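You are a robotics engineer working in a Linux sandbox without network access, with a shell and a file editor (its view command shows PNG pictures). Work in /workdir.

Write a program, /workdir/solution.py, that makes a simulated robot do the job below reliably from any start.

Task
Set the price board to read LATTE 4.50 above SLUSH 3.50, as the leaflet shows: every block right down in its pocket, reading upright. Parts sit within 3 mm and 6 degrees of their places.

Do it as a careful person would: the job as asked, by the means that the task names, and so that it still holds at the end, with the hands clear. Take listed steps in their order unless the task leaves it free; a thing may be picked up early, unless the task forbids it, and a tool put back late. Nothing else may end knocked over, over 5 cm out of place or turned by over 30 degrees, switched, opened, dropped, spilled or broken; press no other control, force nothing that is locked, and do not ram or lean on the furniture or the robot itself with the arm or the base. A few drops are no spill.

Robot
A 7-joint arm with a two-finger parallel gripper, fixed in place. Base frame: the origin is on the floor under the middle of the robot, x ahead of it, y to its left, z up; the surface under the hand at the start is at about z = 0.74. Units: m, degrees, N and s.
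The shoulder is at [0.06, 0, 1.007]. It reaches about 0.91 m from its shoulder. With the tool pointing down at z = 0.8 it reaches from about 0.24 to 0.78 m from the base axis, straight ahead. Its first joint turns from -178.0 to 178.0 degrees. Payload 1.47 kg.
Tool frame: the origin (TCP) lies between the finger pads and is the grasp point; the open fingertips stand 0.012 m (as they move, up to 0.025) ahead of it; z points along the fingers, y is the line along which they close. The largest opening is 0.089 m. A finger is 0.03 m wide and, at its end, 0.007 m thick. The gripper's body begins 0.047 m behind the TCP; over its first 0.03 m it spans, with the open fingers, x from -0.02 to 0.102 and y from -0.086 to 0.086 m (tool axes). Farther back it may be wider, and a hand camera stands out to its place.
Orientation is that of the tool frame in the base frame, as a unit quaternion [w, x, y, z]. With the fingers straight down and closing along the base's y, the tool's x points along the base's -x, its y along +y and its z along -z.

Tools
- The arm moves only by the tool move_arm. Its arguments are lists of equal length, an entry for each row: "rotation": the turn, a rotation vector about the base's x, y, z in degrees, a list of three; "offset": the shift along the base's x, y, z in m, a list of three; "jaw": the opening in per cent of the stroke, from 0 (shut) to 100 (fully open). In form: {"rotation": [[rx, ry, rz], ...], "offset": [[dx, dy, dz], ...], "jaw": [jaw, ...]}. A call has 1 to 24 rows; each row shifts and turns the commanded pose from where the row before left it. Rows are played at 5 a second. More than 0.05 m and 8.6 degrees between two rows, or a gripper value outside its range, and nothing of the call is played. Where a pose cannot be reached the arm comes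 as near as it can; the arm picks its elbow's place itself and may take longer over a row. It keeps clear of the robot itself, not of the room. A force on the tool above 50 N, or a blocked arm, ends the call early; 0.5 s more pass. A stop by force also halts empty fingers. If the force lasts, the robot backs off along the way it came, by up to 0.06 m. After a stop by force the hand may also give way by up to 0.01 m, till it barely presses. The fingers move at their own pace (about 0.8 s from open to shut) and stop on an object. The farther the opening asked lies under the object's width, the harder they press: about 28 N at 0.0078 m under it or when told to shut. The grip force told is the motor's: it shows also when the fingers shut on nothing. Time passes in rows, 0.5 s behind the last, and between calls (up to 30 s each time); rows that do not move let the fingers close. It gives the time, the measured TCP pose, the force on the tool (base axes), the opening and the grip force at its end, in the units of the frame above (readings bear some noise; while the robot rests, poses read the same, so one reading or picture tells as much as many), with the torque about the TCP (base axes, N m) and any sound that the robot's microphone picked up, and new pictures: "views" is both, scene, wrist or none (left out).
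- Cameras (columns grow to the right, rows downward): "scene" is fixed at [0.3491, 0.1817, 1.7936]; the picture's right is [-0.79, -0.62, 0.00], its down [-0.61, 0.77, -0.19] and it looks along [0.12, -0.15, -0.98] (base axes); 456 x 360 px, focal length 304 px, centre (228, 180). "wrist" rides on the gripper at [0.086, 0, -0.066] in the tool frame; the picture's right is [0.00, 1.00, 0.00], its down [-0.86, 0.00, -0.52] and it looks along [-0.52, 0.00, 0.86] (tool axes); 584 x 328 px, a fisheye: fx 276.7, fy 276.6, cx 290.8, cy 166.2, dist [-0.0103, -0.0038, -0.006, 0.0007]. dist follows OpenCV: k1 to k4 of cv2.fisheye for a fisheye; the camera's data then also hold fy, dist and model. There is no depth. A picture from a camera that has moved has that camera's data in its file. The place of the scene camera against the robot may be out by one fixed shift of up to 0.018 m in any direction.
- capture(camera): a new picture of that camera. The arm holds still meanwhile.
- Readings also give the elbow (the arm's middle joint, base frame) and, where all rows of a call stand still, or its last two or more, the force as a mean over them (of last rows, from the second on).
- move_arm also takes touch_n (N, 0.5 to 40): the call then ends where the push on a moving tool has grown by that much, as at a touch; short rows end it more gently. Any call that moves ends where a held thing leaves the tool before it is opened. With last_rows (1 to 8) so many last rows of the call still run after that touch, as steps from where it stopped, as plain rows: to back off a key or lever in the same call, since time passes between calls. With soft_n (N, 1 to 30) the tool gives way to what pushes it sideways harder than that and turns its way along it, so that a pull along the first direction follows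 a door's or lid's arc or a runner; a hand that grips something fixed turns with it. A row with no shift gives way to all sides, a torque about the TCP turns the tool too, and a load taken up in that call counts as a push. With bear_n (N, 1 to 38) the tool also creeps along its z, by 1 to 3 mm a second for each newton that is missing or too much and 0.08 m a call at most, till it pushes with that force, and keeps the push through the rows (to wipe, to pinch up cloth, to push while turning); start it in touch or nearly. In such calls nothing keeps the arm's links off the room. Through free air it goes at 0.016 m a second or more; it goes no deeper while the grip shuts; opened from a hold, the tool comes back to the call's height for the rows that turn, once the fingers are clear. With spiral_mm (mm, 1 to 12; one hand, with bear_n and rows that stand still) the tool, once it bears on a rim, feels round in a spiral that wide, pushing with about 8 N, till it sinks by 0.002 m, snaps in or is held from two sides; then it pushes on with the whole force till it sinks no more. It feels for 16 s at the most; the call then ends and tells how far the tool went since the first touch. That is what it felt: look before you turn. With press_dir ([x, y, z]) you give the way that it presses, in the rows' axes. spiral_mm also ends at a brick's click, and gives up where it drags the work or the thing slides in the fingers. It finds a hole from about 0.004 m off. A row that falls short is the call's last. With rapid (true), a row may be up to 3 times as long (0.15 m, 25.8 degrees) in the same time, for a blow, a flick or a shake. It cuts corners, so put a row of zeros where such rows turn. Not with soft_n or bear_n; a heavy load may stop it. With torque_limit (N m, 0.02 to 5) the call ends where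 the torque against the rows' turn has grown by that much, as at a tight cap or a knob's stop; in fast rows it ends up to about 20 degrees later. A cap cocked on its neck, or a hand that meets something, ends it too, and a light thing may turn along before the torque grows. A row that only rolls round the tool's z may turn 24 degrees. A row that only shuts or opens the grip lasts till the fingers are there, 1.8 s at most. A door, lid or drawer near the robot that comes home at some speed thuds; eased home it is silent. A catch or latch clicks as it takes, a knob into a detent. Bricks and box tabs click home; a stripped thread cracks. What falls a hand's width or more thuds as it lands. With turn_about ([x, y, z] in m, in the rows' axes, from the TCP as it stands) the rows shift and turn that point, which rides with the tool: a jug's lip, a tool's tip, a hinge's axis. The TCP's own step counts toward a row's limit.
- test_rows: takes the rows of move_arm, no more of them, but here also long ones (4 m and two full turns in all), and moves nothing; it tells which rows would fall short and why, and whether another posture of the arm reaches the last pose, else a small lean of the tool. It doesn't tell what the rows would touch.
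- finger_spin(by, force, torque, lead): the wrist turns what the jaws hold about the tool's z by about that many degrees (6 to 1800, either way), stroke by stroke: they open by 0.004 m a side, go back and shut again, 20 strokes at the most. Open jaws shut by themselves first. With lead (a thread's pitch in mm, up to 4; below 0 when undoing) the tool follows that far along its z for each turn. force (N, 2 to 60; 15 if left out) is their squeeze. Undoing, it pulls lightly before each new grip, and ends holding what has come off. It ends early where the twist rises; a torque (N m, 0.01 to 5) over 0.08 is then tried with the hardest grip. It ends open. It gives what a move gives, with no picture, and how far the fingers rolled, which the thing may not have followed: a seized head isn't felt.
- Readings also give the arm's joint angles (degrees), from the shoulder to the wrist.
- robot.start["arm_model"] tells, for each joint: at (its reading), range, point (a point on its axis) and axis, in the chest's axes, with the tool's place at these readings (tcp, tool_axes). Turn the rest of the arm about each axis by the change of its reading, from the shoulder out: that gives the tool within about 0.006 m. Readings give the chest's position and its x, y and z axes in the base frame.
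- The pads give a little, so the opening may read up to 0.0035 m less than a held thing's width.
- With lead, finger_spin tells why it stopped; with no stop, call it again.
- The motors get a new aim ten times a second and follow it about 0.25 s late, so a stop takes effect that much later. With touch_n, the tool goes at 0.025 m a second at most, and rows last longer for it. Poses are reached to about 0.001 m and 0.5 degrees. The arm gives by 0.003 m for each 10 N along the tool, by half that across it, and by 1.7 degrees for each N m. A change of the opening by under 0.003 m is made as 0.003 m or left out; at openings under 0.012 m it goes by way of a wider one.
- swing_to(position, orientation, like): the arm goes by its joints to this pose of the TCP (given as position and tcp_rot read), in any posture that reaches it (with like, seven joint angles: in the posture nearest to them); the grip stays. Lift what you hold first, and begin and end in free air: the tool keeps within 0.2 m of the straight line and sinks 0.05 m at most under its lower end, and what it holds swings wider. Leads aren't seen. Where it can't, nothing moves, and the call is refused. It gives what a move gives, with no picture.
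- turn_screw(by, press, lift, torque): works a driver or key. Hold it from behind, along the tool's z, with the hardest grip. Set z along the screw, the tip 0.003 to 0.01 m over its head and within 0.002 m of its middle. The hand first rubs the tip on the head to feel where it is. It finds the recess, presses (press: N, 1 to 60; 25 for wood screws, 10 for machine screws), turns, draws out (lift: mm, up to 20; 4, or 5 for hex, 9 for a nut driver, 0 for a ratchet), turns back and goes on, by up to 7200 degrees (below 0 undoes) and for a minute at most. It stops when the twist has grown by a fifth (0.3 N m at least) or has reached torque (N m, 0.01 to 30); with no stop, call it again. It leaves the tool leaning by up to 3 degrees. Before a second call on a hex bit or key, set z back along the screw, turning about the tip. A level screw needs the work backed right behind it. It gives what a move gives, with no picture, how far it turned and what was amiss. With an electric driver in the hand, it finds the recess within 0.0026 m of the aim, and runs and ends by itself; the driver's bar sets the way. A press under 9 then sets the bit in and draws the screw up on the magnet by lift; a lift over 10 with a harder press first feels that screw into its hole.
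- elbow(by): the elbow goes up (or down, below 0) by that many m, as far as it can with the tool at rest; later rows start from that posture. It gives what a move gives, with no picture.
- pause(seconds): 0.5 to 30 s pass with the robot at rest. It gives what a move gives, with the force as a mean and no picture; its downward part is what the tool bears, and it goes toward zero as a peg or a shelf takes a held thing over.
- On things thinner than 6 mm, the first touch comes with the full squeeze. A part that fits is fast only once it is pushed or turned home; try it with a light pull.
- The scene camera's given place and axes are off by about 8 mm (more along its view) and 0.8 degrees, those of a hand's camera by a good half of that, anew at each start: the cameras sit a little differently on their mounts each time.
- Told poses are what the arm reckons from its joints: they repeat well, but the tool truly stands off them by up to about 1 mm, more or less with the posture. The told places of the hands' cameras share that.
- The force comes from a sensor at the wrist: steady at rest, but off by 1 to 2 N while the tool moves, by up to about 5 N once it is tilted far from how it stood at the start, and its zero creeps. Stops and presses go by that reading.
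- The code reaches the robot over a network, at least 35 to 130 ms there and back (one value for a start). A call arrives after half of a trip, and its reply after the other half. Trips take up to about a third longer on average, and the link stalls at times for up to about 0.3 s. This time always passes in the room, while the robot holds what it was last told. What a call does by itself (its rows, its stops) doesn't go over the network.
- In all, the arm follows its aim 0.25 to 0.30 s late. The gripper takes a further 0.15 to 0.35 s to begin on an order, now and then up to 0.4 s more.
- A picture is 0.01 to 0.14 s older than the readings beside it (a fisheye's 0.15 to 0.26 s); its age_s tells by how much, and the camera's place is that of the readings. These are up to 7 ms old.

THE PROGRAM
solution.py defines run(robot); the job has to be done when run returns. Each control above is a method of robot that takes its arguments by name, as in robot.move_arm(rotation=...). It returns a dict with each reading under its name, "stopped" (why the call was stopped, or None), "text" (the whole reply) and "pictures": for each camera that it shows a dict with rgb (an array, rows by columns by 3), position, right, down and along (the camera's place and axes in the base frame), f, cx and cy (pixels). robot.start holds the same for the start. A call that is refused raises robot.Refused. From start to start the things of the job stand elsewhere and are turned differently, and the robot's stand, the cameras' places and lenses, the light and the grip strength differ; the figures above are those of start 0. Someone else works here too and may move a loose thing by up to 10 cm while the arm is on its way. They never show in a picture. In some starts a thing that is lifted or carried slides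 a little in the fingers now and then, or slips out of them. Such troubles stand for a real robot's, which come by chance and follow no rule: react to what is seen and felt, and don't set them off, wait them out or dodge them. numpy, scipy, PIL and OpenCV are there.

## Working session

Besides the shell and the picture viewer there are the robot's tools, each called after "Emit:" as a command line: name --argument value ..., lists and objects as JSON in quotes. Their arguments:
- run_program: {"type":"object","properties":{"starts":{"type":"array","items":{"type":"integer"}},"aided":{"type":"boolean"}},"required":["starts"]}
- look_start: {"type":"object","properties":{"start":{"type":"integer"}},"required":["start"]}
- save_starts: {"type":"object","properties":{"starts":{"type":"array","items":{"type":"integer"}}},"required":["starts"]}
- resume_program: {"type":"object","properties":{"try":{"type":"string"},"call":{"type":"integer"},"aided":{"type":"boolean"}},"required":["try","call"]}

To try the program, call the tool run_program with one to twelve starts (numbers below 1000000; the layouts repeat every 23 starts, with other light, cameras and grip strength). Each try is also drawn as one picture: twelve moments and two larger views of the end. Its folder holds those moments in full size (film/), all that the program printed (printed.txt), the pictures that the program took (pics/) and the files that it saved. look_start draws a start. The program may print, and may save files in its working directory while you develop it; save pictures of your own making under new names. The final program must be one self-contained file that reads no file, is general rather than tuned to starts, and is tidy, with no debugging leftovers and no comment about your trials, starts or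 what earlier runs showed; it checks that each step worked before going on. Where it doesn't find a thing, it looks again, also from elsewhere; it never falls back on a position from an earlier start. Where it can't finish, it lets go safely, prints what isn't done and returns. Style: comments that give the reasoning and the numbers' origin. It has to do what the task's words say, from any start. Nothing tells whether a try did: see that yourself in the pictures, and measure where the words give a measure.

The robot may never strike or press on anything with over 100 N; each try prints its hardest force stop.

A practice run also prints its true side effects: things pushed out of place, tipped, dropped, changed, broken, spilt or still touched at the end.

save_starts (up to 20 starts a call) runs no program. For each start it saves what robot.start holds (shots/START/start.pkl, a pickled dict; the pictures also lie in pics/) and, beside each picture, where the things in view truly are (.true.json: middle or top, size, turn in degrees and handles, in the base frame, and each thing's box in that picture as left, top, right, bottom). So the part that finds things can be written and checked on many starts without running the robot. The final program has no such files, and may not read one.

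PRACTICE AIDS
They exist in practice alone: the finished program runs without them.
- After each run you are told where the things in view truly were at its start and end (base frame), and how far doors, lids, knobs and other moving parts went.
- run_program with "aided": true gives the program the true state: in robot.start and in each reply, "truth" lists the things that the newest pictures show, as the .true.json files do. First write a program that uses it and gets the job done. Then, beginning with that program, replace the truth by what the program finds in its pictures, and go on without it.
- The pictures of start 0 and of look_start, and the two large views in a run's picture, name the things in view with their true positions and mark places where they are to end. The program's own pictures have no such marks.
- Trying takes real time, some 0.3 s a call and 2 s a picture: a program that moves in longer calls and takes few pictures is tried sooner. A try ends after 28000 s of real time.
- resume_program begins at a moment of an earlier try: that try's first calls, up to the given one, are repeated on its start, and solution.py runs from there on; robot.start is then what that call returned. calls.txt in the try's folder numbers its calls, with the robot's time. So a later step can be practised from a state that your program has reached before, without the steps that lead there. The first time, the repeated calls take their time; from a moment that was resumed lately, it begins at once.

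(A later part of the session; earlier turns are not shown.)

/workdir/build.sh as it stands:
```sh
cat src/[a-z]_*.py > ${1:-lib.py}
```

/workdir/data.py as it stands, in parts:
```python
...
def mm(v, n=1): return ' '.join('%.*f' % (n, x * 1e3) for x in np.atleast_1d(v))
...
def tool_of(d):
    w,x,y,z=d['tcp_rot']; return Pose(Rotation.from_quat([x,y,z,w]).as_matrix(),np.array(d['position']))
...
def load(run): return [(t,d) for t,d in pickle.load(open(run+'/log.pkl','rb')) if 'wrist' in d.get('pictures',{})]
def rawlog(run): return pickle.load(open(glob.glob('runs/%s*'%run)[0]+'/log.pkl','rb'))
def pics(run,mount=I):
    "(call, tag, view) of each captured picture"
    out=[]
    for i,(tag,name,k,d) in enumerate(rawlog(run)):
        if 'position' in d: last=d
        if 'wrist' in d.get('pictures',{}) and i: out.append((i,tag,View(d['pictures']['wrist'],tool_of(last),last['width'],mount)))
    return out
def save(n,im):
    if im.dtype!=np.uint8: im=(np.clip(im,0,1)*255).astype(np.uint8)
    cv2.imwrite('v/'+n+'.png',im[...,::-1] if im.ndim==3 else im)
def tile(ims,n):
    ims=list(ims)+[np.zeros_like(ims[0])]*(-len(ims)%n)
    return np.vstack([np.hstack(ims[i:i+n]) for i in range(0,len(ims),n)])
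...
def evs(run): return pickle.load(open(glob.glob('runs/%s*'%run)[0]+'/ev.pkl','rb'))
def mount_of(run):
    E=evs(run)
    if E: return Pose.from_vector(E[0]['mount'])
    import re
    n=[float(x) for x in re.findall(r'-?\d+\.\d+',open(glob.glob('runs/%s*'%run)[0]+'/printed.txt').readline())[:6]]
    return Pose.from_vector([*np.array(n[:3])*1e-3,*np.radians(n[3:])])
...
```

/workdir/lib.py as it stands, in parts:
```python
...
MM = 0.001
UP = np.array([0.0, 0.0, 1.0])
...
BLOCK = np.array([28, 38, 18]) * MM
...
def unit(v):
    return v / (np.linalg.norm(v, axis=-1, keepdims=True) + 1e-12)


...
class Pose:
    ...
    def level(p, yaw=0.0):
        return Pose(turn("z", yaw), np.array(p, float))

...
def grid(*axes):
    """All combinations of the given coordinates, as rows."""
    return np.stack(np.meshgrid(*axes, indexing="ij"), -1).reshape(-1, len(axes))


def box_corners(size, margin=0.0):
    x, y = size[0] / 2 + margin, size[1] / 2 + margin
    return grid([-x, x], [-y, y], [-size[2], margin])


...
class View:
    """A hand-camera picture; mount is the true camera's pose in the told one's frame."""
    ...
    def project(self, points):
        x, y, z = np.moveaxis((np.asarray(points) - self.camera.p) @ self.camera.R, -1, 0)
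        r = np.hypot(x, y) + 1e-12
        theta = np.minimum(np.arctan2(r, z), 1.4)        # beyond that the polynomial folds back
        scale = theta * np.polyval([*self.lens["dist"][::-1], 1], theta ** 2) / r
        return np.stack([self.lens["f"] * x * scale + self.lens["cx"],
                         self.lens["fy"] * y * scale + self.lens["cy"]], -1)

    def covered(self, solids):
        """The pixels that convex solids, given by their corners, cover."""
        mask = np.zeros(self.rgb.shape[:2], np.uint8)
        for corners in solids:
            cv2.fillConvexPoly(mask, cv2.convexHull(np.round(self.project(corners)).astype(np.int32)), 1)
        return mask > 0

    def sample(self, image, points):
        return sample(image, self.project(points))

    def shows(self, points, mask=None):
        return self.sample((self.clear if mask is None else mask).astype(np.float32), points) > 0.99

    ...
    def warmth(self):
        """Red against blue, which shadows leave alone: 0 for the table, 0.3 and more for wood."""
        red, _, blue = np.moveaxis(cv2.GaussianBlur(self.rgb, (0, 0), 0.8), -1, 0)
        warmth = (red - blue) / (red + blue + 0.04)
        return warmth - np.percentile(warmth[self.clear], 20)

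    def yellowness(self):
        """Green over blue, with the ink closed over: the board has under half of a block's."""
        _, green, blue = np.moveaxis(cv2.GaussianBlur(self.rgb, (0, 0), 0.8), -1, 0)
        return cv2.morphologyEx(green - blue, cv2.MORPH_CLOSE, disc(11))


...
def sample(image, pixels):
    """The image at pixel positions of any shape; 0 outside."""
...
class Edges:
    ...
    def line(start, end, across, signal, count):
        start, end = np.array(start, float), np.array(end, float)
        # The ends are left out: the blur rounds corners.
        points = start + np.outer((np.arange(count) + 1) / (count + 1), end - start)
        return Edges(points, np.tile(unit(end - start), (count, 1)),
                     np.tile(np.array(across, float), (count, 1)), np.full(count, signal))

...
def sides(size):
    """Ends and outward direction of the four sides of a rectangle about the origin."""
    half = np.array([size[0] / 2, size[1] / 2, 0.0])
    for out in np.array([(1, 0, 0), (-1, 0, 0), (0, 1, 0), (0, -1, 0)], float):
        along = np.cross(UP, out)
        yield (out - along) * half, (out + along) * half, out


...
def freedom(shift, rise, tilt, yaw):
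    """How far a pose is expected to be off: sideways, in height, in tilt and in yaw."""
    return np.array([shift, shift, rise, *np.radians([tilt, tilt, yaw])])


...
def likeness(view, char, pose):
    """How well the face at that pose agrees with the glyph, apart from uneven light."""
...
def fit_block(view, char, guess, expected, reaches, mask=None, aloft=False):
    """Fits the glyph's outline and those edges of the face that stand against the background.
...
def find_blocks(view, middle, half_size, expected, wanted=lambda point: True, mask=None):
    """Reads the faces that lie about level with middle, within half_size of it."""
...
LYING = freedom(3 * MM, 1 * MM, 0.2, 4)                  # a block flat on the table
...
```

```bash
cd /workdir && cat src/j_job.py
```

```text
# ---------------------------------------------------------------------------- the job
SETTING_FORCE = 18              # N; at about 20 N the block slides in the fingers
PRESSING_FORCE = 36             # N; the task gives up to 35 N for a push fit
HOME = 1.5 * MM                 # half the task's tolerance; a block in the mouth stands 5 mm higher
MOST_STEPS, MOST_TROUBLES = 150, 25
# Where to aim a block, try by try, in the board's frame. The mouth has 1 mm of play each way.
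NUDGES = np.array([(0, 0), (0, 0), (0.7, 0), (-0.7, 0), (0, 0.7), (0, -0.7)]) * MM


class Job:
    def __init__(self, robot):
        self.arm, self.scene = Arm(robot), Scene()
        self.is_ready = False

    def hand(self):
        """Points on all that moves with the tool."""
        points = hand_points(round(max(self.arm.width, self.arm.opening), 3))
        return np.vstack([points, self.arm.held.points()]) if self.arm.held else points

    def is_free(self, tool, room=GOOD_ROOM):
        return can_reach(tool) and self.scene.room([tool], self.hand()) > room

    def move(self, target):
        self.arm.go(*route(self.scene, self.arm.tool, target, self.hand()))

    def rise(self, by):
        if by > 0:
            self.arm.go(self.arm.tool.shifted(by * UP))

    def stand_clear(self):
        """Over all that can lie on the table or the board; only there do the fingers open wide."""
        self.rise(self.scene.table + 0.11 - self.arm.tool.p[2])
        self.arm.opening = STROKE

    def look_from(self, tool):
        self.move(tool)
        return self.arm.look()

    def over_board(self, along=0.0, height=0.15):
        """A pose from which the camera looks straight down on the board."""
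        return hand_pose(self.scene.board([along, -0.03, height]), self.scene.board.yaw + 90, 20)

    def track_board(self, view, hiding=()):
        scene = self.scene
        level = Pose.level([*scene.board.p[:2], scene.table + BOARD[2]], scene.board.yaw)
        board = track_board(view, level, freedom(3 * MM, 1 * MM, 0.15, 1), scene.filled, [*hiding, *scene.loose])
        if board is None:
            raise Trouble("the board isn't where it was")
        scene.board = board

    # ---------------------------------------------------------------- getting to know it
    def survey_poses(self, aside):
        """Two arcs, whose pictures together cover all that the arm can reach."""
        arcs = ((0.42, 25, (45, 5, -35)), (0.58, 42, (-30, 5, 40)))
        return [hand_pose(polar(distance, angle + aside, self.scene.table + 0.23), angle + aside, lean)
                for distance, lean, bearings in arcs for angle in bearings]

    def survey(self):
        """Finds the board and the leaflet roughly; if it doesn't, it looks on from other places."""
        scene, views = self.scene, []
        for aside in (0, 15, -15):
            for tool in self.survey_poses(aside):
                self.arm.go(tool)
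                views.append(self.arm.look())
            board = search_board(views, scene.table)
            leaflet = board and search_leaflet(views, board, scene.table)
            if leaflet:
                break
        if board is None:
            raise Trouble("the board isn't in sight")
        scene.board, scene.leaflet = board, leaflet or scene.leaflet
        return views

    def feel_board(self):
        """Takes the heights from a touch with shut fingers between the two "$"."""
        arm, scene = self.arm, self.scene
        arm.opening = 0.0
        self.move(hand_pose(scene.board(DOLLARS.mean(0)) + (tip_length(0) + 0.025) * UP, 0))
        touched = arm.feel(arm.tool.shifted(-0.039 * UP))
        rise = arm.tool.p[2] - tip_length(0) - scene.board.p[2]
        self.rise(0.04)
        arm.opening = STROKE
        if not touched or abs(rise) > 0.012:
            raise Trouble("the board wasn't felt where it was seen")
        scene.board, scene.table = scene.board.shifted(rise * UP), scene.table + rise

    def calibrate_camera(self):
        """From five views of the board that differ in heading and lean, with some in reserve."""
        scene, views, boards = self.scene, [], []
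        for heading, lean, height in ((0, 0, 0.1), (80, 0, 0.12), (0, 30, 0.12), (-80, 25, 0.09), (-80, 0, 0.12),
                                      (-40, 10, 0.1), (40, 20, 0.12), (70, 20, 0.09)):
            tool = hand_pose(scene.board.p + [-0.02, 0, height], heading, lean)
            if len(views) < 5 and self.is_free(tool):
                view = self.look_from(tool)
                board = track_board(view, scene.board, freedom(6 * MM, 5 * MM, 0.6, 1))
                if board:
                    views.append(view)
                    boards.append(board)
        if len(views) < 4:
            raise Trouble("the board can't be made out from close by")
        mount, board, misfits = calibrate(views, boards, scene.table + BOARD[2])
        if misfits.max() > 6:                            # in standard errors of the arm
            raise Trouble("the views of the board don't agree")
        self.arm.mount, scene.board = mount, board

    def get_ready(self):
        arm, scene = self.arm, self.scene
        # The arm starts folded to one side; this posture leaves every joint room for all that follows.
        arm.swing(hand_pose([0.45, 0.05, 1.0], 0), posture=[0, 0, 0, 100, 0, 80, 0])
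        views = self.survey()
        self.feel_board()
        self.calibrate_camera()
        for view in views:
            view.camera = view.told @ arm.mount
            scene.update_blocks(view, view.camera.p, 0.36)
        scene.leaflet = search_leaflet(views, scene.board, scene.table) or scene.leaflet
        self.is_ready = True
        if scene.is_any_missing():
            self.take_stock()

    # ------------------------------------------------------------- finding what is lost
    def study(self, point):
        """Looks from all sides at what lies at that point, and takes it in if it is a block."""
        self.stand_clear()
        views, side = [], np.copysign(1, twist(self.arm.tool))
        for heading in bearing(point) + side * np.array([135, 45, -45, -135]):
            # 75 mm ahead of the fingers, a thing is in the middle of the picture.
            tools = [hand_pose(point, heading, lean) @ Pose.level([0, 0, -0.075]) for lean in (0, 20, 40)]
            tool = next((tool for tool in tools if self.is_free(tool, 0.01)), None)
            if tool:
                views.append(self.look_from(tool))
        block = self.scene.identify(views, point) if len(views) > 1 else None
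        if block:
            self.scene.loose.append(block)
        return block

    def search(self, view):
        """Takes in the blocks that a picture shows, and studies wood that they don't account for."""
        scene = self.scene
        scene.update_blocks(view, view.camera.p, 0.36)
        studied = []
        while scene.is_any_missing():
            points = [point for point in scene.strays(view)
                      if all(np.linalg.norm(point - other) > 0.025 for other in studied)]
            if not points:
                return
            studied.append(points[0])
            block = self.study(points[0])
            if block:
                self.press_if_placed(block)

    def press_if_placed(self, block):
        """A block may have fallen into the mouth of its own pocket, or have been left there."""
        scene = self.scene
        for index in set(range(len(TEXT))) - scene.filled:
            mouth = pocket_pose(scene.board, index, STANDS_PROUD + 3 * MM)
            ways = both_ways(block.char, block.pose)[:2 if block.char in SAME_UPSIDE_DOWN else 1]
            if TEXT[index] == block.char and any(is_near(mouth, pose, 5 * MM, 8) for _, pose in ways):
                scene.forget(block)
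                self.arm.opening = Grasp(block=block).opening
                self.move(Grasp(block=scene.seated(index)).hover)
                if not self.see_home(index):
                    scene.loose.append(block)

    def take_stock(self):
        """Finds the board again, and looks from one place after another till no block is missing."""
        scene, lost_at = self.scene, self.arm.tool.p
        self.stand_clear()
        view = self.look_from(self.over_board())
        try:
            self.track_board(view)
        except Trouble:
            self.survey()
            view = self.look_from(self.over_board())
            self.track_board(view)
        self.search(view)
        here = hand_pose(polar(min(radius(lost_at), 0.6), bearing(lost_at), scene.table + 0.15), bearing(lost_at), 20)
        for tool in [here, *self.survey_poses(0), *self.survey_poses(15)]:
            if scene.is_any_missing() and self.is_free(tool):
                self.search(self.look_from(tool))
        # If one is still missing, a block that no pocket wants has been misread.
        for block in scene.loose:
            if scene.is_any_missing() and block.flat and not scene.lacking()[block.char]:
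                scene.forget(block)
                self.study(block.pose.p)

    # -------------------------------------------------------------------- taking a block
    def choose(self):
        """The easiest grasp of any block; a fallen one goes first, since it may be in the way."""
        scene = self.scene
        for blocks in ([block for block in scene.loose if not block.flat],
                       [block for block in scene.loose if block.flat and scene.free_pockets(block.char)]):
            choice, limit = None, np.inf
            for block in blocks:
                grasp, limit = best_grasp(scene, block, limit)
                choice = grasp or choice
            if choice:
                return choice
        raise Trouble("no block is in sight and reach")

    def look_at(self, grasp):
        """The block, as it shows from over the grasp."""
        scene, block = self.scene, grasp.block
        self.arm.opening = grasp.opening
        view = self.look_from(grasp.hover)
        scene.forget(block)
        if not block.flat and view.sample(scene.unknown_wood(view), block.points()).mean() > 0:
            scene.loose.append(block)
        scene.update_blocks(view, block.pose.p, 0.15)
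        there = [other for other in scene.loose if np.linalg.norm(other.pose.p - block.pose.p) < 0.015]
        if not there:
            self.search(view)
            raise Trouble(f"the block {block.char} doesn't lie as it did")
        return there[0]

    def approach(self, grasp):
        """Plans the grasp anew from a close look, and goes over it. None if the block has to wait."""
        arm, scene = self.arm, self.scene
        for _ in range(2):
            block = self.look_at(grasp)
            grasp, _ = best_grasp(scene, block)
            if grasp is None or (block.flat and not scene.free_pockets(block.char)):
                return None
            if is_near(arm.tool, grasp.hover, 0.025, 17):
                break
        if not is_near(arm.tool, grasp.hover, 4 * MM, 3) or arm.opening != grasp.opening:
            arm.opening = grasp.opening
            self.move(grasp.hover)
        return grasp

    def take(self, grasp):
        arm, block = self.arm, grasp.block
        self.scene.forget(block)
        if arm.feel(grasp.tool):
            raise Trouble("the fingers met something")
        unloaded = arm.force[2]
        arm.grip(grasp.size - SQUEEZE)
        if abs(arm.width - grasp.size) > 3.5 * MM:       # the pads give by up to that much
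            arm.grip(grasp.opening)
            raise Trouble(f"the fingers didn't get the block {block.char}")
        arm.held = grasp.in_hand()
        if not block.flat:
            self.work_loose(unloaded)
        self.rise(HOVER)

    def work_loose(self, unloaded):
        """A block askew in a pocket can stick so fast that it lifts the board; twisting frees it.

        A block weighs 0.1 N and the board 6 N.
        """
        arm, start = self.arm, self.arm.tool
        for swing in (0, 7, -7, 10, -10, 0):
            arm.play(path([arm.tool, Pose(turn("z", swing) @ start.R, start.p + 7 * MM * UP)]), still=3)
            if arm.force[2] > unloaded - 2.0:
                return
        arm.feel(start)
        arm.release()
        raise Trouble("the block is stuck in the board")

    def put_aside(self):
        """Sets the held block down on the table, to be taken again by a better grasp."""
        arm, scene, taken = self.arm, self.scene, []
        for _ in range(4):
            block = spare_place(scene, arm.held, arm.tool, arm.width, taken)
            tool = block.pose @ arm.held.pose.inverse()
            view = self.look_from(tool.shifted(HOVER * UP))
            # Something may have been moved there: the table has to show all round the place.
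            around = block.pose(grid(*[np.linspace(-0.025, 0.025, 11)] * 2, [-block.size[2]]))
            hidden = view.covered([replace(arm.held, pose=arm.tool @ arm.held.pose).corners(6 * MM)])
            if (view.sample(view.warmth(), around)[view.shows(around, view.clear & ~hidden)] > 0.25).sum() < 6:
                break
            taken.append(block.pose.p)
        else:
            raise Trouble("there is no bare place for the block")
        if not arm.feel(tool.shifted(4 * MM * UP), tool.shifted(-0.012 * UP)):
            raise Trouble("the table wasn't felt")
        arm.release()
        self.rise(HOVER)
        if block.flat:
            scene.loose.append(replace(block, distance=np.inf))
        elif not self.study(block.pose.p):
            raise Trouble("the block isn't where it was put")

    # ------------------------------------------------------------------- setting a block
    def sight(self, resting):
        """Measures the board and the held block, which may have slid, in one picture.

        A picture leaves the block's distance open by 1 to 2 mm. Resting on the board,
        its height is known, and with that its place to about 0.3 mm.
        """
        view, held = self.arm.look(), self.arm.held
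        last = view.tool @ held.pose
        self.track_board(view, [replace(held, pose=last)])
        if resting:
            last = last.shifted((self.scene.board.p[2] + BLOCK[2] - last.p[2]) * UP)
        way = last.R[:, 0] if resting else last.R[:, 2]
        guess = max((last.shifted(slide * MM * way) for slide in range(-8, 9)),
                    key=lambda pose: likeness(view, held.char, pose))
        fit = fit_block(view, held.char, guess, freedom(1 * MM, (0.05 if resting else 0.7) * MM, 1, 0.5),
                        (5, 3, 2, 2), aloft=True)
        if fit.share < 0.6:
            raise Trouble(f"the block {held.char} can't be made out in the fingers")
        held.pose = view.tool.inverse() @ fit.pose
        # It has to stand out past the fingertips by more than the mouth is deep.
        if held.pose(-BLOCK[2] * UP)[2] < tip_length(BLOCK[1]) + 3 * MM:
            raise Trouble(f"the block {held.char} has slid up in the fingers")

    def set_block(self):
        arm, scene = self.arm, self.scene
        index = scene.free_pockets(arm.held.char)[0]

        def over_pocket(gap, aside=(0, 0)):
            block = pocket_pose(scene.board, index, BLOCK[2] + gap) @ Pose.level([*aside, 0])
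            return block @ arm.held.pose.inverse()

        def gap():
            return (arm.tool.p - over_pocket(0).p)[2]

        # The block is first rested on the board's top, to measure it: on the margin, where it
        # can't tip into the pocket, or else on the strip between the rows.
        outwards = np.array([0, np.sign(POCKETS[index, 1])])
        rest = 0.024 * outwards if self.is_free(over_pocket(0.025, 0.024 * outwards)) else -8 * MM * outwards
        self.move(over_pocket(0.025, rest))
        self.sight(resting=False)
        for nudge in NUDGES:
            if not arm.feel(over_pocket(5 * MM, rest), over_pocket(-6 * MM, rest)) or gap() > 5 * MM:
                raise Trouble("the block didn't come to rest on the board")
            self.sight(resting=True)
            arm.go(arm.tool.shifted(3 * MM * UP), over_pocket(3 * MM, nudge), within=0.35 * MM)
            arm.feel(over_pocket(2 * MM, nudge), over_pocket(-6 * MM, nudge))
            if gap() < -0.6 * MM:                        # the mouth is 1.4 mm deep
                break
            arm.go(over_pocket(6 * MM, nudge), over_pocket(6 * MM, rest))
        else:
            raise Trouble("the block doesn't find its pocket")
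        arm.push(SETTING_FORCE)
        arm.release()
        self.rise(HOVER)
        if not (self.see_home(index) or self.study(pocket_pose(scene.board, index).p)):
            raise Trouble(f"the block {TEXT[index]} isn't at its pocket")

    def off_seat(self, view, index):
        """The pose of the block at a pocket against the one it is to have; None if it isn't there."""
        seat = pocket_pose(self.scene.board, index)
        block = read_block(view, [(TEXT[index], seat.shifted(2 * MM * UP))], freedom(2 * MM, 4 * MM, 3, 2))
        return block and seat.inverse() @ block.pose

    def see_home(self, index):
        """Tells whether the block under the hand is home, after pressing it if it stands in the mouth."""
        scene = self.scene
        for presses_left in (2, 1, 0):
            view = self.arm.look()
            self.track_board(view, [replace(scene.seated(index), pose=pocket_pose(scene.board, index, 0.014))])
            off = self.off_seat(view, index)
            if off is None or np.linalg.norm(off.p[:2]) > 2.5 * MM or off.tilt > 6:
                return False
            if off.p[2] < HOME:
                scene.filled.add(index)
                return True
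            if presses_left:
                self.press(index)
        return False

    def press(self, index):
        arm, tips = self.arm, 0.012                      # a smaller opening goes by way of a wider one
        opening, hover = arm.opening, arm.tool
        arm.grip(tips)
        top = pocket_pose(self.scene.board, index, BLOCK[2]).p
        arm.go(hand_pose(top + (tip_length(tips) + 4 * MM) * UP, arm.tool.yaw))
        if arm.feel(arm.tool.shifted(-0.013 * UP)):
            arm.push(PRESSING_FORCE)
        arm.go(hover)
        arm.grip(opening)

    # ------------------------------------------------------------------------ the whole
    def step(self):
        grasp = self.choose()
        try:
            grasp = self.approach(grasp)
            if grasp is None:
                return
            self.take(grasp)
        except Trouble:
            self.scene.failed.append(grasp.tool)
            raise
        if grasp.sets:
            self.set_block()
        else:
            self.put_aside()

    def inspect(self):
        """A last look at each half of the board."""
        self.stand_clear()
        for side in (-1, 1):
            view = self.look_from(self.over_board(side * BOARD[0] / 4, 0.09))
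            self.track_board(view)
            for index in np.flatnonzero(np.sign(POCKETS[:, 0] + 0.02) == side):
                off = self.off_seat(view, index)
                if off is None or not is_near(off, Pose.level([0, 0, 0]), 3.5 * MM, 6):
                    self.scene.filled.discard(index)
        if self.scene.lacking():
            raise Trouble("not all blocks are home")

    def recover(self):
        if self.arm.held:
            self.rise(self.scene.table + 0.07 - self.arm.tool.p[2])
            self.put_aside()
        if self.is_ready:
            self.take_stock()
        else:
            self.stand_clear()

    def work(self):
        """Tells whether the board was seen to be complete."""
        troubles, is_troubled = 0, False
        for _ in range(MOST_STEPS):
            try:
                if is_troubled:
                    self.recover()
                    is_troubled = False
                elif not self.is_ready:
                    self.get_ready()
                elif self.scene.lacking():
                    self.step()
                else:
                    self.inspect()
                    return True
            except Trouble as trouble:
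                print(f"Looking again: {trouble}.")
                troubles, is_troubled = troubles + 1, True
                if troubles == MOST_TROUBLES:
                    break
        return False

    def withdraw(self):
        """Sets down what is still in the fingers, on whatever is under it, and stands clear."""
        arm = self.arm
        with suppress(Trouble):
            if arm.held:
                arm.feel(arm.tool.shifted((self.scene.table - arm.tool.p[2]) * UP))
                arm.release()
        with suppress(Trouble):
            self.stand_clear()


def run(robot):
    job = Job(robot)
    is_done = job.work()
    job.withdraw()
    if is_done:
        print("Done: the board reads LATTE 4.50 above SLUSH 3.50.")
    else:
        lacking = [f"{char} in row {index // len(COLUMNS) + 1}"
                   for index, char in enumerate(TEXT) if index not in job.scene.filled]
        print("Not done:", ", ".join(lacking) or "the last look at the board")
```

```bash
cd /workdir && cat logproxy.py devrun.py data.py cl.py t13.py t6.py; ls runs
```

```text
# ======================= development only
import pickle
LOG = []
class Proxy:
    def __init__(s, robot):
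        s._r = robot; s.start = robot.start; s.Refused = robot.Refused; s.tag = ''; s.truth = []
        LOG.append(('start', 'start', {}, robot.start))
    def __getattr__(s, name):
        f = getattr(s._r, name)
        def call(**k):
            d = f(**k)
            import sys
            fr = sys._getframe(1); names = []
            while fr and len(names) < 6:
                names.append(fr.f_code.co_name); fr = fr.f_back
            LOG.append((s.tag + '/' + '<'.join(names), name, k, d))
            s.truth = d.get('truth') or s.truth
            s.last = d
            return d
        return call
def mm(v, n=1): return ' '.join('%.*f' % (n, x * 1e3) for x in np.atleast_1d(v))
def pv(p): v = p.vector(); return '[%s|%s]' % (mm(v[:3], 2), ' '.join('%.1f' % x for x in np.degrees(v[3:])))
def mm(v, n=1): return ' '.join('%.*f' % (n, x * 1e3) for x in np.atleast_1d(v))
def pv(p): v = p.vector(); return '[%s|%s]' % (mm(v[:3], 2), ' '.join('%.1f' % x for x in np.degrees(v[3:])))
EV = []
_calibrate = calibrate
def calibrate(*a):
    r = _calibrate(*a); print('misfit %.1f' % r[2].max(), end=' '); return r
class DevJob(Job):
    def ev(self, kind, **k):
        EV.append(dict(kind=kind, call=len(LOG) - 1, board=self.scene.board.vector(), filled=sorted(self.scene.filled), mount=self.arm.mount.vector(), table=self.scene.table, **k))
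    def snap(self):
        s = self.scene
        return dict(loose=[(b.char, b.pose.vector(), b.size, b.distance, b.flat) for b in s.loose], shade=np.median(s.shades or .21), leaflet=s.leaflet and s.leaflet.vector())
    def get_ready(self):
        self.rng = np.random.default_rng(SEED + int(abs(self.arm.tool.p).sum() * 1e4))
        super().get_ready(); s = self.scene; self.ev('ready', **self.snap())
        print('ready', len(LOG), len(s.loose), 'MISSING' if s.is_any_missing() else '', s.leaflet and mm(s.leaflet.p[:2], 0), end=' ')
    def take(self, g):
        self.ev('take', char=g.block.char, pose=g.block.pose.vector(), flat=g.block.flat)
        print('|%d %s' % (len(LOG), g.block.char) + ('' if g.sets else ' roll' if g.rolls else ' q%d l%d s%d k%d o%d' % (g.quarter, g.lean, g.shift * 1e3, g.skew, g.overlap * 1e3)), end=' ')
        super().take(g)
    def sight(self, resting):
        h0 = self.arm.held.pose; super().sight(resting); h = self.arm.held
        self.ev('sight', char=h.char, held=h.pose.vector(), h0=h0.vector(), resting=resting)
        d = (h0.inverse() @ h.pose).vector()
        if abs(d[:3]).max() > 3.5 * MM or abs(d[3:]).max() > .07: print('SLID', pv(h0.inverse() @ h.pose), end=' ')
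        if resting: print('.', end='')
    def press(self, index):
        super().press(index); print('P', end='')
    def see_home(self, index):
        ok = super().see_home(index)
        self.ev('home' if ok else 'nothome', index=index); print('' if ok else 'NOTHOME', end=' ')
        return ok
    def off_seat(self, view, index):
        off = super().off_seat(view, index); self.ev('seat', index=index, off=off and off.vector()); return off
    def study(self, point):
        c = len(LOG); sn = self.snap(); b = super().study(point)
        self.ev('study', first=c, point=point, block=b and (b.char, b.pose.vector(), b.size, b.flat), **sn)
        T = [x for x in self.arm.robot.truth if 'block' in x['name']]
        mid = b.pose([0, 0, -b.size[2] / 2]) if b else point
        x = min(T, key=lambda x: np.linalg.norm(x['centre'] - mid), default=None)
        print('study%d(%s' % (c, b and '%s h%d t%d z%.0f' % (b.char, b.size[2] * 1e3, b.pose.tilt, mid[2] * 1e3)), x and 'true t%d err %s)' % (x['tilt'], mm(mid - x['centre'], 0)), end=' ')
        return b
    def work_loose(self, u):
        c = len(LOG)
        try: super().work_loose(u)
        finally:
            if len(LOG) > c + 1: print('WIGGLE', len(LOG) - c, end=' ')
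    def set_block(self):
        r, arm, s = self.rng, self.arm, self.scene
        if r.random() < DROP:
            spot = s.board([r.uniform(-.2, .2), r.uniform(-.1, .1), 0]); spot[2] = s.table + 0.068
            lean = r.choice(LEANS); h = bearing(spot) + r.uniform(-1, 1) * (120 if lean < 30 else 40)
            t = hand_pose(spot + (lean > 0) * 0.01 * UP, h, lean); way = turn('z', r.uniform(0, 360))[:, 0] * r.choice([0.0, .015, .03])
            if self.is_free(t.shifted(-2 * way)) and self.is_free(t.shifted(2 * way)):
                self.move(t.shifted(-2 * way)); arm.held = None; arm.opening = 0.06
                arm.play([t.shifted(k * way) for k in (-1, 0, 1, 2)], still=2)
                raise Trouble('DROP l%d' % lean)
        super().set_block()
_Job = Job; Job = DevJob; _run = run
def run(robot):
    try: _run(Proxy(robot))
    finally:
        pickle.dump(LOG, open('log.pkl', 'wb')); pickle.dump(EV, open('ev.pkl', 'wb'))
import pickle,glob,numpy as np,cv2,sys
from lib import *
I=Pose.level([0,0,0])
def mm(v, n=1): return ' '.join('%.*f' % (n, x * 1e3) for x in np.atleast_1d(v))
def pv(p): v = p.vector(); return '[%s|%s]' % (mm(v[:3], 2), ' '.join('%.1f' % x for x in np.degrees(v[3:])))
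def tool_of(d):
    w,x,y,z=d['tcp_rot']; return Pose(Rotation.from_quat([x,y,z,w]).as_matrix(),np.array(d['position']))
def mk(d,mount=I): return View(d['pictures']['wrist'],tool_of(d),d['width'],mount)
def load(run): return [(t,d) for t,d in pickle.load(open(run+'/log.pkl','rb')) if 'wrist' in d.get('pictures',{})]
def rawlog(run): return pickle.load(open(glob.glob('runs/%s*'%run)[0]+'/log.pkl','rb'))
def pics(run,mount=I):
    "(call, tag, view) of each captured picture"
    out=[]
    for i,(tag,name,k,d) in enumerate(rawlog(run)):
        if 'position' in d: last=d
        if 'wrist' in d.get('pictures',{}) and i: out.append((i,tag,View(d['pictures']['wrist'],tool_of(last),last['width'],mount)))
    return out
def save(n,im):
    if im.dtype!=np.uint8: im=(np.clip(im,0,1)*255).astype(np.uint8)
    cv2.imwrite('v/'+n+'.png',im[...,::-1] if im.ndim==3 else im)
def tile(ims,n):
    ims=list(ims)+[np.zeros_like(ims[0])]*(-len(ims)%n)
    return np.vstack([np.hstack(ims[i:i+n]) for i in range(0,len(ims),n)])
def draw(v,fits=(),k=2,gamma=.7):
    im=cv2.resize((v.rgb**gamma*255).astype(np.uint8),None,fx=k,fy=k,interpolation=cv2.INTER_CUBIC)
    cs,_=cv2.findContours(v.clear.astype(np.uint8),cv2.RETR_LIST,cv2.CHAIN_APPROX_NONE)
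    cv2.drawContours(im,[c*k for c in cs],-1,(0,255,255),1)
    for f in fits:
        for p,m in zip(v.project(f.pose(f.edges.points)),f.matched):
            cv2.circle(im,tuple(np.round(((p+.5)*k-.5)*16).astype(int)),16,(0,255,0) if m else (255,0,255),-1,cv2.LINE_AA,4)
    return im
def evs(run): return pickle.load(open(glob.glob('runs/%s*'%run)[0]+'/ev.pkl','rb'))
def mount_of(run):
    E=evs(run)
    if E: return Pose.from_vector(E[0]['mount'])
    import re
    n=[float(x) for x in re.findall(r'-?\d+\.\d+',open(glob.glob('runs/%s*'%run)[0]+'/printed.txt').readline())[:6]]
    return Pose.from_vector([*np.array(n[:3])*1e-3,*np.radians(n[3:])])
def zoom(v,c,fits,k=4,r=(75,60)):
    u=np.round(v.project(c)).astype(int); im=draw(v,fits,k=k,gamma=.8)
    im=np.pad(im,((600,600),(600,600),(0,0)))
    return im[600+(u[1]-r[1])*k:600+(u[1]+r[1])*k,600+(u[0]-r[0])*k:600+(u[0]+r[0])*k]
from data import *
L=rawlog(sys.argv[1]); a,b=int(sys.argv[2]),int(sys.argv[3]); J=len(sys.argv)>4
for i,(tag,name,k,d) in enumerate(L):
    if a<=i<=b and 'position' in d:
        t=tool_of(d); tg=[n for n in tag.strip('/').split('<') if n not in('call','play','move')]
        tr=[x for x in (d.get('truth') or []) if 'block' in x['name'] and (x['tilt']>2 or abs(x['centre'][2]-.749)>.002 and abs(x['centre'][2]-.764)>.0015)] if 'wrist' in d.get('pictures',{}) else []
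        if J and tg[0]=='look': continue
        print(i,'<'.join(tg[:3]),mm(t.p,0),np.round(angles(t)).astype(int),mm(d['width'],0),np.round(d['joint angles']).astype(int) if J else d['force'],(d['stopped'] or '')[8:45],' '.join('%s y%d t%d'%(mm(x['centre'],0),x['yaw'],x['tilt']) for x in tr))
from data import *
import time
run='014_start1'; P={i:v for i,t,v in pics(run,mount_of(run))}; E=evs(run)
def wire(v,b,k=3,r=(70,55)):
    im=draw(v,[],k=k,gamma=.8); c=b.corners()
    for i in range(8):
        for j in range(i):
            if bin(i^j).count('1')==1: cv2.line(im,*[tuple(np.round((v.project(c[n])+.5)*k-.5).astype(int)) for n in(i,j)],(0,255,0) if i&j&1 else (255,0,255),1,cv2.LINE_AA)
    u=np.round(v.project(b.pose.p)).astype(int); im=np.pad(im,((600,600),(600,600),(0,0)))
    return im[600+(u[1]-r[1])*k:600+(u[1]+r[1])*k,600+(u[0]-r[0])*k:600+(u[0]+r[0])*k]
if __name__=='__main__':
    s=Scene(); s.table=E[0]['table']; s.board=Pose.from_vector([e for e in E if e['call']<71][-1]['board']); s.filled={1,5}
    for i in(71,73): s.update_blocks(P[i],P[i].camera.p,.36)
    print(len(s.loose),np.median(s.shades)); t0=time.time(); print([np.round(s.strays(P[i]),3) for i in (71,73)],time.time()-t0)
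    V=[P[i] for i in(71,75,78)]; near=s.strays(P[73])[0]; t0=time.time()
    b=s.identify(V,near); print(b.char,pv(b.pose),b.pose.tilt,time.time()-t0); ims=[wire(v,b) for v in V]
    box=fit_outline(V,[s.unknown_wood(v) for v in V],near); b=block_at(V,box); print(b.char,pv(b.pose),b.pose.tilt,pv(box),box.tilt,time.time()-t0); ims+=[wire(v,b) for v in V]
    s.board=Pose.level([.588,.177,.7613],-74.4); print([np.round(s.strays(P[i]),3) for i in (95,97)])
    V=[P[i] for i in(95,97,113)]; near=np.array([.465,.24,.765])
    box=fit_outline(V,[s.unknown_wood(v) for v in V],near); b=block_at(V,box); print(b.char,pv(b.pose),b.pose.tilt,b.size); ims+=[wire(v,b) for v in V]
    save('a',tile(ims,3))
from data import *
import json,time
def scene_of(i):
    T={tuple(x['centre']):x for c in('scene','wrist') for x in json.load(open(f'shots/{i}/pics/000_{c}.true.json'))['things']}
    s=Scene()
    for x in T.values():
        if 'board' in x['name']: s.board=Pose.level(np.add(x['centre'],[0,0,.011]),x['yaw'])
        elif 'block' in x['name']: s.loose.append(Block('L',Pose.level(np.add(x['centre'],[0,0,.009]),x['yaw']),flat=True))
        elif 'leaflet' in x['name']: s.leaflet=Pose.level([*x['centre'][:2],.74],x['yaw'])@Pose.level([0,-.0965,0])
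    return s
if __name__=='__main__':
  for i in range(23):
    s=scene_of(i); out=[]; t0=time.time(); n=0
    # can the margin be reached?
    g=Grasp(block=s.loose[0]); ih=g.in_hand(); bad=0
    for k in range(16):
        for q in (0,2):
            ih=Grasp(quarter=q,block=s.loose[0]).in_hand()
            t=pocket_pose(s.board,k,.043)@Pose.level([0,.024*np.sign(POCKETS[k,1]),0])@ih.pose.inverse()
            bad+=not(can_reach(t) and min(s.leaflet_distance(t(hand_points(.038))),1)>.005)
    # a place for rolling?
    b=Block(UNREAD,Pose.level([.5,0,.768],0),(.018,.038,.028)); r=Grasp(lean=-30,block=b)
    try: p1=spare_place(s,Grasp(block=b).in_hand(),r.tool,.038,[]); p2=spare_place(s,r.in_hand(),r.tool,.038,[]); out.append('roll(%.2f %.2f)'%(radius(p1.pose.p),radius(p2.pose.p)))
    except Trouble: out.append('NOROLL')
    while s.loose:
        best=None; lim=np.inf
        for b in s.loose:
            g,lim=best_grasp(s,b,lim); best=g or best
        g=best
        if not g: out.append('STUCK%d'%len(s.loose)); break
        s.forget(g.block)
        if g.sets: out.append('.' if lim==0 else '%.0f'%lim)
        else:
            try: pl=spare_place(s,g.in_hand(),g.tool,g.size,[]); d='%.2f'%np.linalg.norm(pl.pose.p-g.block.pose.p)
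            except Trouble: d='NONE'
            out.append('[q%d l%d s%d k%d o%d %s]'%(g.quarter,g.lean,g.shift*1e3,g.skew,g.overlap*1e3,d))
        s.filled.add(n); n+=1
    print(i,bad,'L' if s.leaflet else '-',''.join(out),'%.0fs'%(time.time()-t0))
002_start1
004_start0
005_start0
006_start0
007_start1
007_start13
007_start18
007_start3
007_start5
007_start6
008_start0
009_start0
010_start0
011_start0
012_start0
013_start1
013_start6
014_start1
014_start6
015_start1
016_start0
017_start0
018_start0
```

```bash
cd /workdir && sh build.sh && cat > t14.py <<'EOF'
from data import *
# free fits of true flat blocks: how far off are they?
rows=[]
for run in ('014_start1','014_start6','017_start0'):
    E=evs(run); P=pics(run,mount_of(run)); L=rawlog(run)
    for i,tag,v in P[:60]:
        T=[x for x in L[i][3].get('truth') or [] if 'block' in x['name']]
        if not T or 'sight' in tag or 'calib' in tag: continue
        for b in find_blocks(v,np.r_[v.camera.p[:2],.758],.36,LYING):
            x=min(T,key=lambda x:np.linalg.norm(x['centre'][:2]-b.pose.p[:2]))
            err=np.linalg.norm(x['centre'][:2]-b.pose.p[:2]); flat=abs(x['centre'][2]-.749)<.001 and x['tilt']<1
            f=fit_block(v,b.char,b.pose,freedom(20*MM,20*MM,12,5),(3,2,2,1.5)).pose
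            d=np.linalg.norm(f.p-v.camera.p)/b.distance-1
            rows.append((flat,err,b.distance,d,f.tilt,x['centre'][2],x['tilt'],likeness(v,b.char,b.pose),likeness(v,b.char,f)))
R=np.array(rows,float); pickle.dump(R,open('v/free.pkl','wb'))
ok=(R[:,0]>0)&(R[:,1]<.008)
for lo,hi in((0,.16),(.16,.22),(.22,.3),(.3,.6)):
    m=ok&(R[:,2]>lo)&(R[:,2]<=hi); print(lo,hi,m.sum(),'d',np.percentile(R[m,3],[0,1,50,99,100]).round(3),'tilt',np.percentile(R[m,4],[50,95,99,100]).round(1),'lik',np.percentile(R[m,7],[0,1,10,50]).round(3))
np.set_printoptions(suppress=True,linewidth=150)
m=(R[:,0]==0)&(R[:,1]<.04); print(m.sum()); print(R[m][:,1:][np.argsort(R[m][:,5])][::max(1,m.sum()//30)].round(3))
EOF
time python t14.py
```

```text
0 0.16 18 d [-0.009 -0.009 -0.001  0.006  0.006] tilt [2.  4.1 4.2 4.2] lik [0.951 0.953 0.965 0.986]
0.16 0.22 57 d [-0.011 -0.011  0.007  0.025  0.026] tilt [1.4 4.2 5.  5.8] lik [0.968 0.969 0.979 0.989]
0.22 0.3 63 d [-0.005 -0.005  0.014  0.06   0.072] tilt [1.8 3.8 5.3 5.4] lik [0.94  0.952 0.979 0.988]
0.3 0.6 278 d [-0.006 -0.     0.017  0.052  0.056] tilt [ 1.6  5.1  7.8 10.8] lik [0.941 0.95  0.969 0.979]
63
[[ 0.009  0.17  -0.084  1.069  0.764  0.     0.948  0.978]
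 [ 0.002  0.226 -0.044  6.515  0.764  0.     0.969  0.974]
 [ 0.014  0.205 -0.085  1.145  0.764  0.     0.908  0.972]
 [ 0.014  0.206 -0.083  1.251  0.764  0.     0.916  0.972]
 [ 0.004  0.256 -0.059  6.153  0.764  1.     0.973  0.985]
 [ 0.014  0.313 -0.053  1.876  0.764  1.     0.965  0.984]
 [ 0.016  0.468 -0.03   2.719  0.764  1.     0.969  0.967]
 [ 0.014  0.422 -0.039  0.265  0.764  0.     0.949  0.956]
 [ 0.004  0.255 -0.058  6.07   0.764  1.     0.975  0.986]
 [ 0.003  0.327 -0.038  6.531  0.764  1.     0.977  0.983]
 [ 0.008  0.282 -0.053  0.685  0.764  0.     0.968  0.974]
 [ 0.014  0.313 -0.049  1.62   0.764  1.     0.967  0.984]
 [ 0.007  0.344 -0.057  4.962  0.764  1.     0.973  0.983]
 [ 0.016  0.467 -0.031  2.921  0.764  1.     0.971  0.968]
 [ 0.003  0.326 -0.042  7.385  0.764  1.     0.977  0.983]
 [ 0.008  0.347 -0.028  1.562  0.764  1.     0.975  0.982]
 [ 0.023  0.254 -0.1    1.386  0.764  2.     0.912  0.985]
 [ 0.016  0.455 -0.019  1.367  0.764  1.     0.973  0.981]
 [ 0.004  0.333 -0.046  6.468  0.764  1.     0.971  0.982]
 [ 0.011  0.179 -0.086  0.757  0.764  1.     0.938  0.979]
 [ 0.011  0.28  -0.066  2.19   0.764  1.     0.963  0.973]
 [ 0.009  0.178 -0.099  1.946  0.764  1.     0.908  0.99 ]
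 [ 0.006  0.276 -0.042  1.263  0.764  2.     0.958  0.987]
 [ 0.005  0.244 -0.054  0.955  0.764  1.     0.955  0.988]
 [ 0.006  0.157 -0.103  4.617  0.764  1.     0.933  0.991]
 [ 0.014  0.323 -0.048  1.348  0.765  2.     0.941  0.991]
 [ 0.01   0.18  -0.104  2.167  0.765  2.     0.928  0.991]
 [ 0.017  0.335 -0.057  1.921  0.765  2.     0.927  0.972]
 [ 0.007  0.261 -0.062 11.777  0.77  12.     0.962  0.986]
 [ 0.006  0.265 -0.093  6.596  0.771  0.     0.938  0.988]
 [ 0.006  0.239 -0.093 19.517  0.771 19.     0.915  0.987]
 [ 0.009  0.271 -0.079  4.678  0.771  0.     0.918  0.991]]
real	0m24.253s
user	0m40.754s
sys	0m1.738s
```

```bash
cd /workdir && cat > t15.py <<'EOF'
from data import *
run='017_start0'; P={i:v for i,t,v in pics(run,mount_of(run))}; E=[e for e in evs(run) if e['kind']=='study']
for e in E[:12]: print(e['first'],e['call'],e['block'] and (e['block'][0],mm(e['block'][1][:3],0),e['block'][2]),[i for i in P if e['first']<=i<=e['call']])
ims=[]
for e in E[:4]:
    for i in [i for i in P if e['first']<=i<=e['call']][:2]:
        v=P[i]; u=np.round(v.project(e['point'])).astype(int)
        r,g,b=np.moveaxis(cv2.GaussianBlur(v.rgb,(0,0),1.0),-1,0)
        hue=(g-b)/(r-b+1e-3); 
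        def crop(a): 
            if a.ndim==2: a=np.dstack([a]*3)
            a=np.pad(a,((100,100),(100,100),(0,0))); return cv2.resize(a[100+u[1]-60:100+u[1]+60,100+u[0]-75:100+u[0]+75],None,fx=2,fy=2)
        ims+=[crop(v.rgb**.8),crop(v.yellowness()/.25),crop((hue-.3)/.6*(v.warmth()>.15)),crop(v.warmth()/.5)]
save('a',tile(ims[:24],4))
EOF
python t15.py
```

```text
47 54 ('5', '527 75 780', (np.float64(0.028), np.float64(0.038), np.float64(0.018000000000000002))) [48, 50, 52, 54]
55 62 ('S', '529 120 780', (np.float64(0.028), np.float64(0.038), np.float64(0.018000000000000002))) [56, 58, 60, 62]
96 103 ('?', '576 220 796', (np.float64(0.018000000000000002), np.float64(0.028), np.float64(0.038))) [97, 99, 101, 103]
118 126 ('?', '486 294 778', (np.float64(0.018000000000000002), np.float64(0.028), np.float64(0.038))) [120, 122, 124, 126]
132 139 ('?', '485 294 778', (np.float64(0.018000000000000002), np.float64(0.028), np.float64(0.038))) [133, 135, 137, 139]
146 153 ('?', '486 294 778', (np.float64(0.018000000000000002), np.float64(0.028), np.float64(0.038))) [147, 149, 151, 153]
166 174 ('?', '487 298 778', (np.float64(0.018000000000000002), np.float64(0.028), np.float64(0.038))) [168, 170, 172, 174]
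181 188 ('?', '487 298 778', (np.float64(0.018000000000000002), np.float64(0.028), np.float64(0.038))) [182, 184, 186, 188]
195 202 ('?', '487 298 778', (np.float64(0.018000000000000002), np.float64(0.028), np.float64(0.038))) [196, 198, 200, 202]
215 223 ('?', '486 298 778', (np.float64(0.018000000000000002), np.float64(0.028), np.float64(0.038))) [217, 219, 221, 223]
230 237 ('?', '487 298 778', (np.float64(0.018000000000000002), np.float64(0.028), np.float64(0.038))) [231, 233, 235, 237]
243 250 ('?', '486 298 778', (np.float64(0.018000000000000002), np.float64(0.028), np.float64(0.038))) [244, 246, 248, 250]
```

View /workdir/v/a.png

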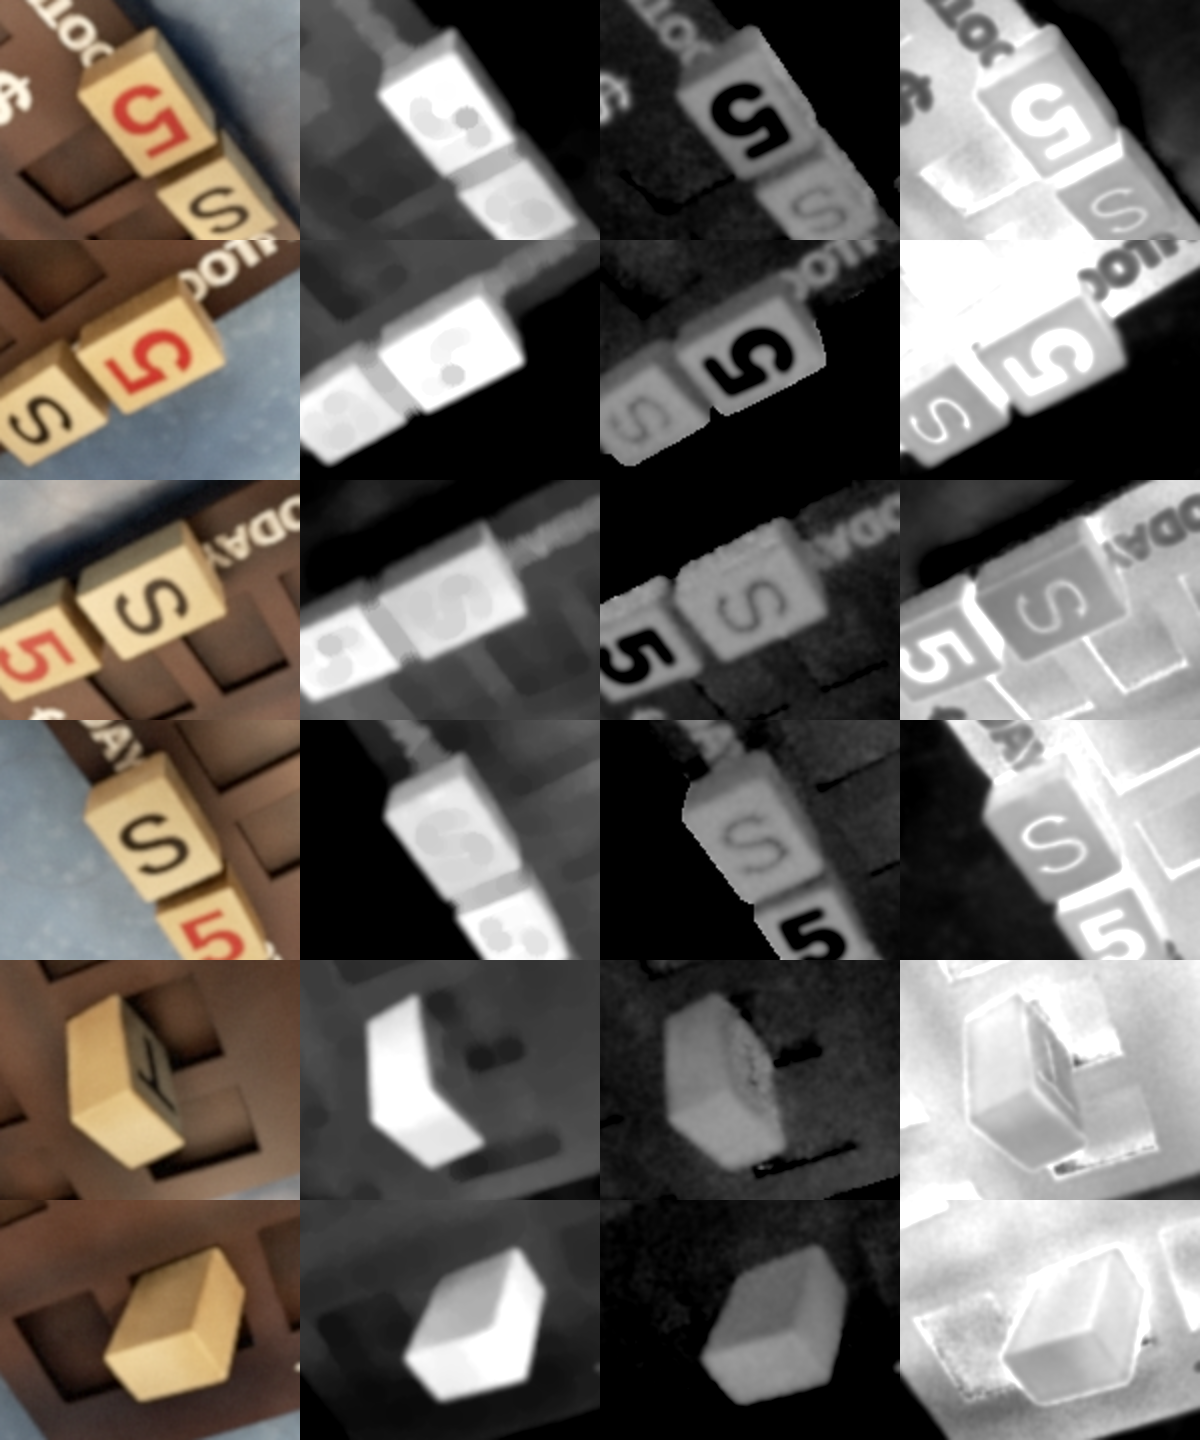

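```bash
cd /workdir && ls runs/007_start3 && cat > t16.py <<'EOF'
from data import *
import json
def feat(v):
    r,g,b=np.moveaxis(np.log(cv2.GaussianBlur(v.rgb,(0,0),1.0)+.02),-1,0); return r-g,g-b
def things(run):
    L=rawlog(run); return L
import matplotlib; matplotlib.use('Agg'); import matplotlib.pyplot as plt
fig,ax=plt.subplots(3,4,figsize=(16,12)); ax=ax.ravel(); n=0
for run in ('007_start1','007_start13','007_start18','007_start3','007_start5','007_start6','017_start0','014_start1'):
    L=pickle.load(open('runs/%s/log.pkl'%run,'rb')); V=[]
    for e in L:
        d=e[-1]
        if 'position' in d: last=d
        if 'wrist' in d.get('pictures',{}) and d.get('truth'): V.append((View(d['pictures']['wrist'],tool_of(last),last['width'],I),d['truth']))
    print(run,len(V))
    A={k:[] for k in('top','side','board','table')}
    for v,T in V[1:14]:
        a,b=feat(v); F=np.dstack([a,b]).astype(np.float32)
        B=[Pose.level(np.add(x['centre'],[0,0,.009]),x['yaw']) for x in T if 'block' in x['name'] and x.get('tilt',0)<1]
        cov=v.covered([p(box_corners(BLOCK,.008)) for p in B])
        for x in T:
            if 'board' in x['name']:
                p=Pose.level(np.add(x['centre'],[0,0,.011]),x['yaw'])(grid(np.linspace(-.18,.18,25),np.linspace(-.07,.07,14),[0.])); A['board'].append(v.sample(F,p)[v.shows(p,v.clear&~cov)])
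        for P in B:
            if np.linalg.norm(P.p-v.camera.p)>.24: continue
            p=P(grid([-.010,.010],[-.014,.014],[0.])); A['top'].append(v.sample(F,p)[v.shows(p)])
            for a_,b_,o in sides(BLOCK):
                p=P(np.array([(a_+b_)/2-.009*UP]))
                if unit(v.camera.p-p[0])@(P.R@o)>.45: A['side'].append(v.sample(F,p)[v.shows(p)])
            p=P(grid([-.04,.04],[-.04,.04],[-.018])); A['table'].append(v.sample(F,p)[v.shows(p,v.clear&~cov)])
    for k,c in zip(('board','table','top','side'),'kbyg'):
        if A[k]: z=np.vstack(A[k]); ax[n].plot(z[:,0],z[:,1],c+'.',ms=2 if k=='board' else 4)
    ax[n].set_xlim(-.4,.8); ax[n].set_ylim(-.5,.9); ax[n].grid(); ax[n].set_title(run); n+=1
plt.tight_layout(); plt.savefig('v/a.png',dpi=75)
EOF
python t16.py
```

```text
calls.txt
film
film.png
log.pkl
pics
printed.txt
solution.pyTraceback (most recent call last):
  File "/workdir/t16.py", line 7, in <module>
    import matplotlib; matplotlib.use('Agg'); import matplotlib.pyplot as plt
    ^^^^^^^^^^^^^^^^^
ModuleNotFoundError: No module named 'matplotlib'
```

```bash
cd /workdir && python - <<'EOF'
s=open('t16.py').read()
s=s.replace("import matplotlib; matplotlib.use('Agg'); import matplotlib.pyplot as plt\nfig,ax=plt.subplots(3,4,figsize=(16,12)); ax=ax.ravel(); n=0","ims=[]")
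i=s.index("    for k,c in zip((")
s=s[:i]+'''    im=np.full((400,360,3),255,np.uint8); px=lambda a,b:(int((a+.4)*300),int((0.85-b)*300))
    for t in np.arange(-.4,.9,.2): cv2.line(im,px(t,-1),px(t,1),(200,200,200) if abs(t)>.01 else (0,0,0)); cv2.line(im,px(-1,t),px(1,t),(200,200,200) if abs(t)>.01 else (0,0,0))
    for k,c in zip(('board','table','top','side'),((0,0,0),(0,0,255),(230,170,0),(0,170,0))):
        if A[k]:
            for a,b in np.vstack(A[k]): cv2.circle(im,px(a,b),0 if k=='board' else 1,c,-1)
    cv2.putText(im,run,(5,15),0,.5,(0,0,0)); ims.append(im)
save('a',tile(ims,4))
'''
open('t16.py','w').write(s)
EOF
python t16.py
```

```text
007_start1 24
007_start13 24
007_start18 25
007_start3 24
007_start5 24
007_start6 24
017_start0 157
014_start1 151
```

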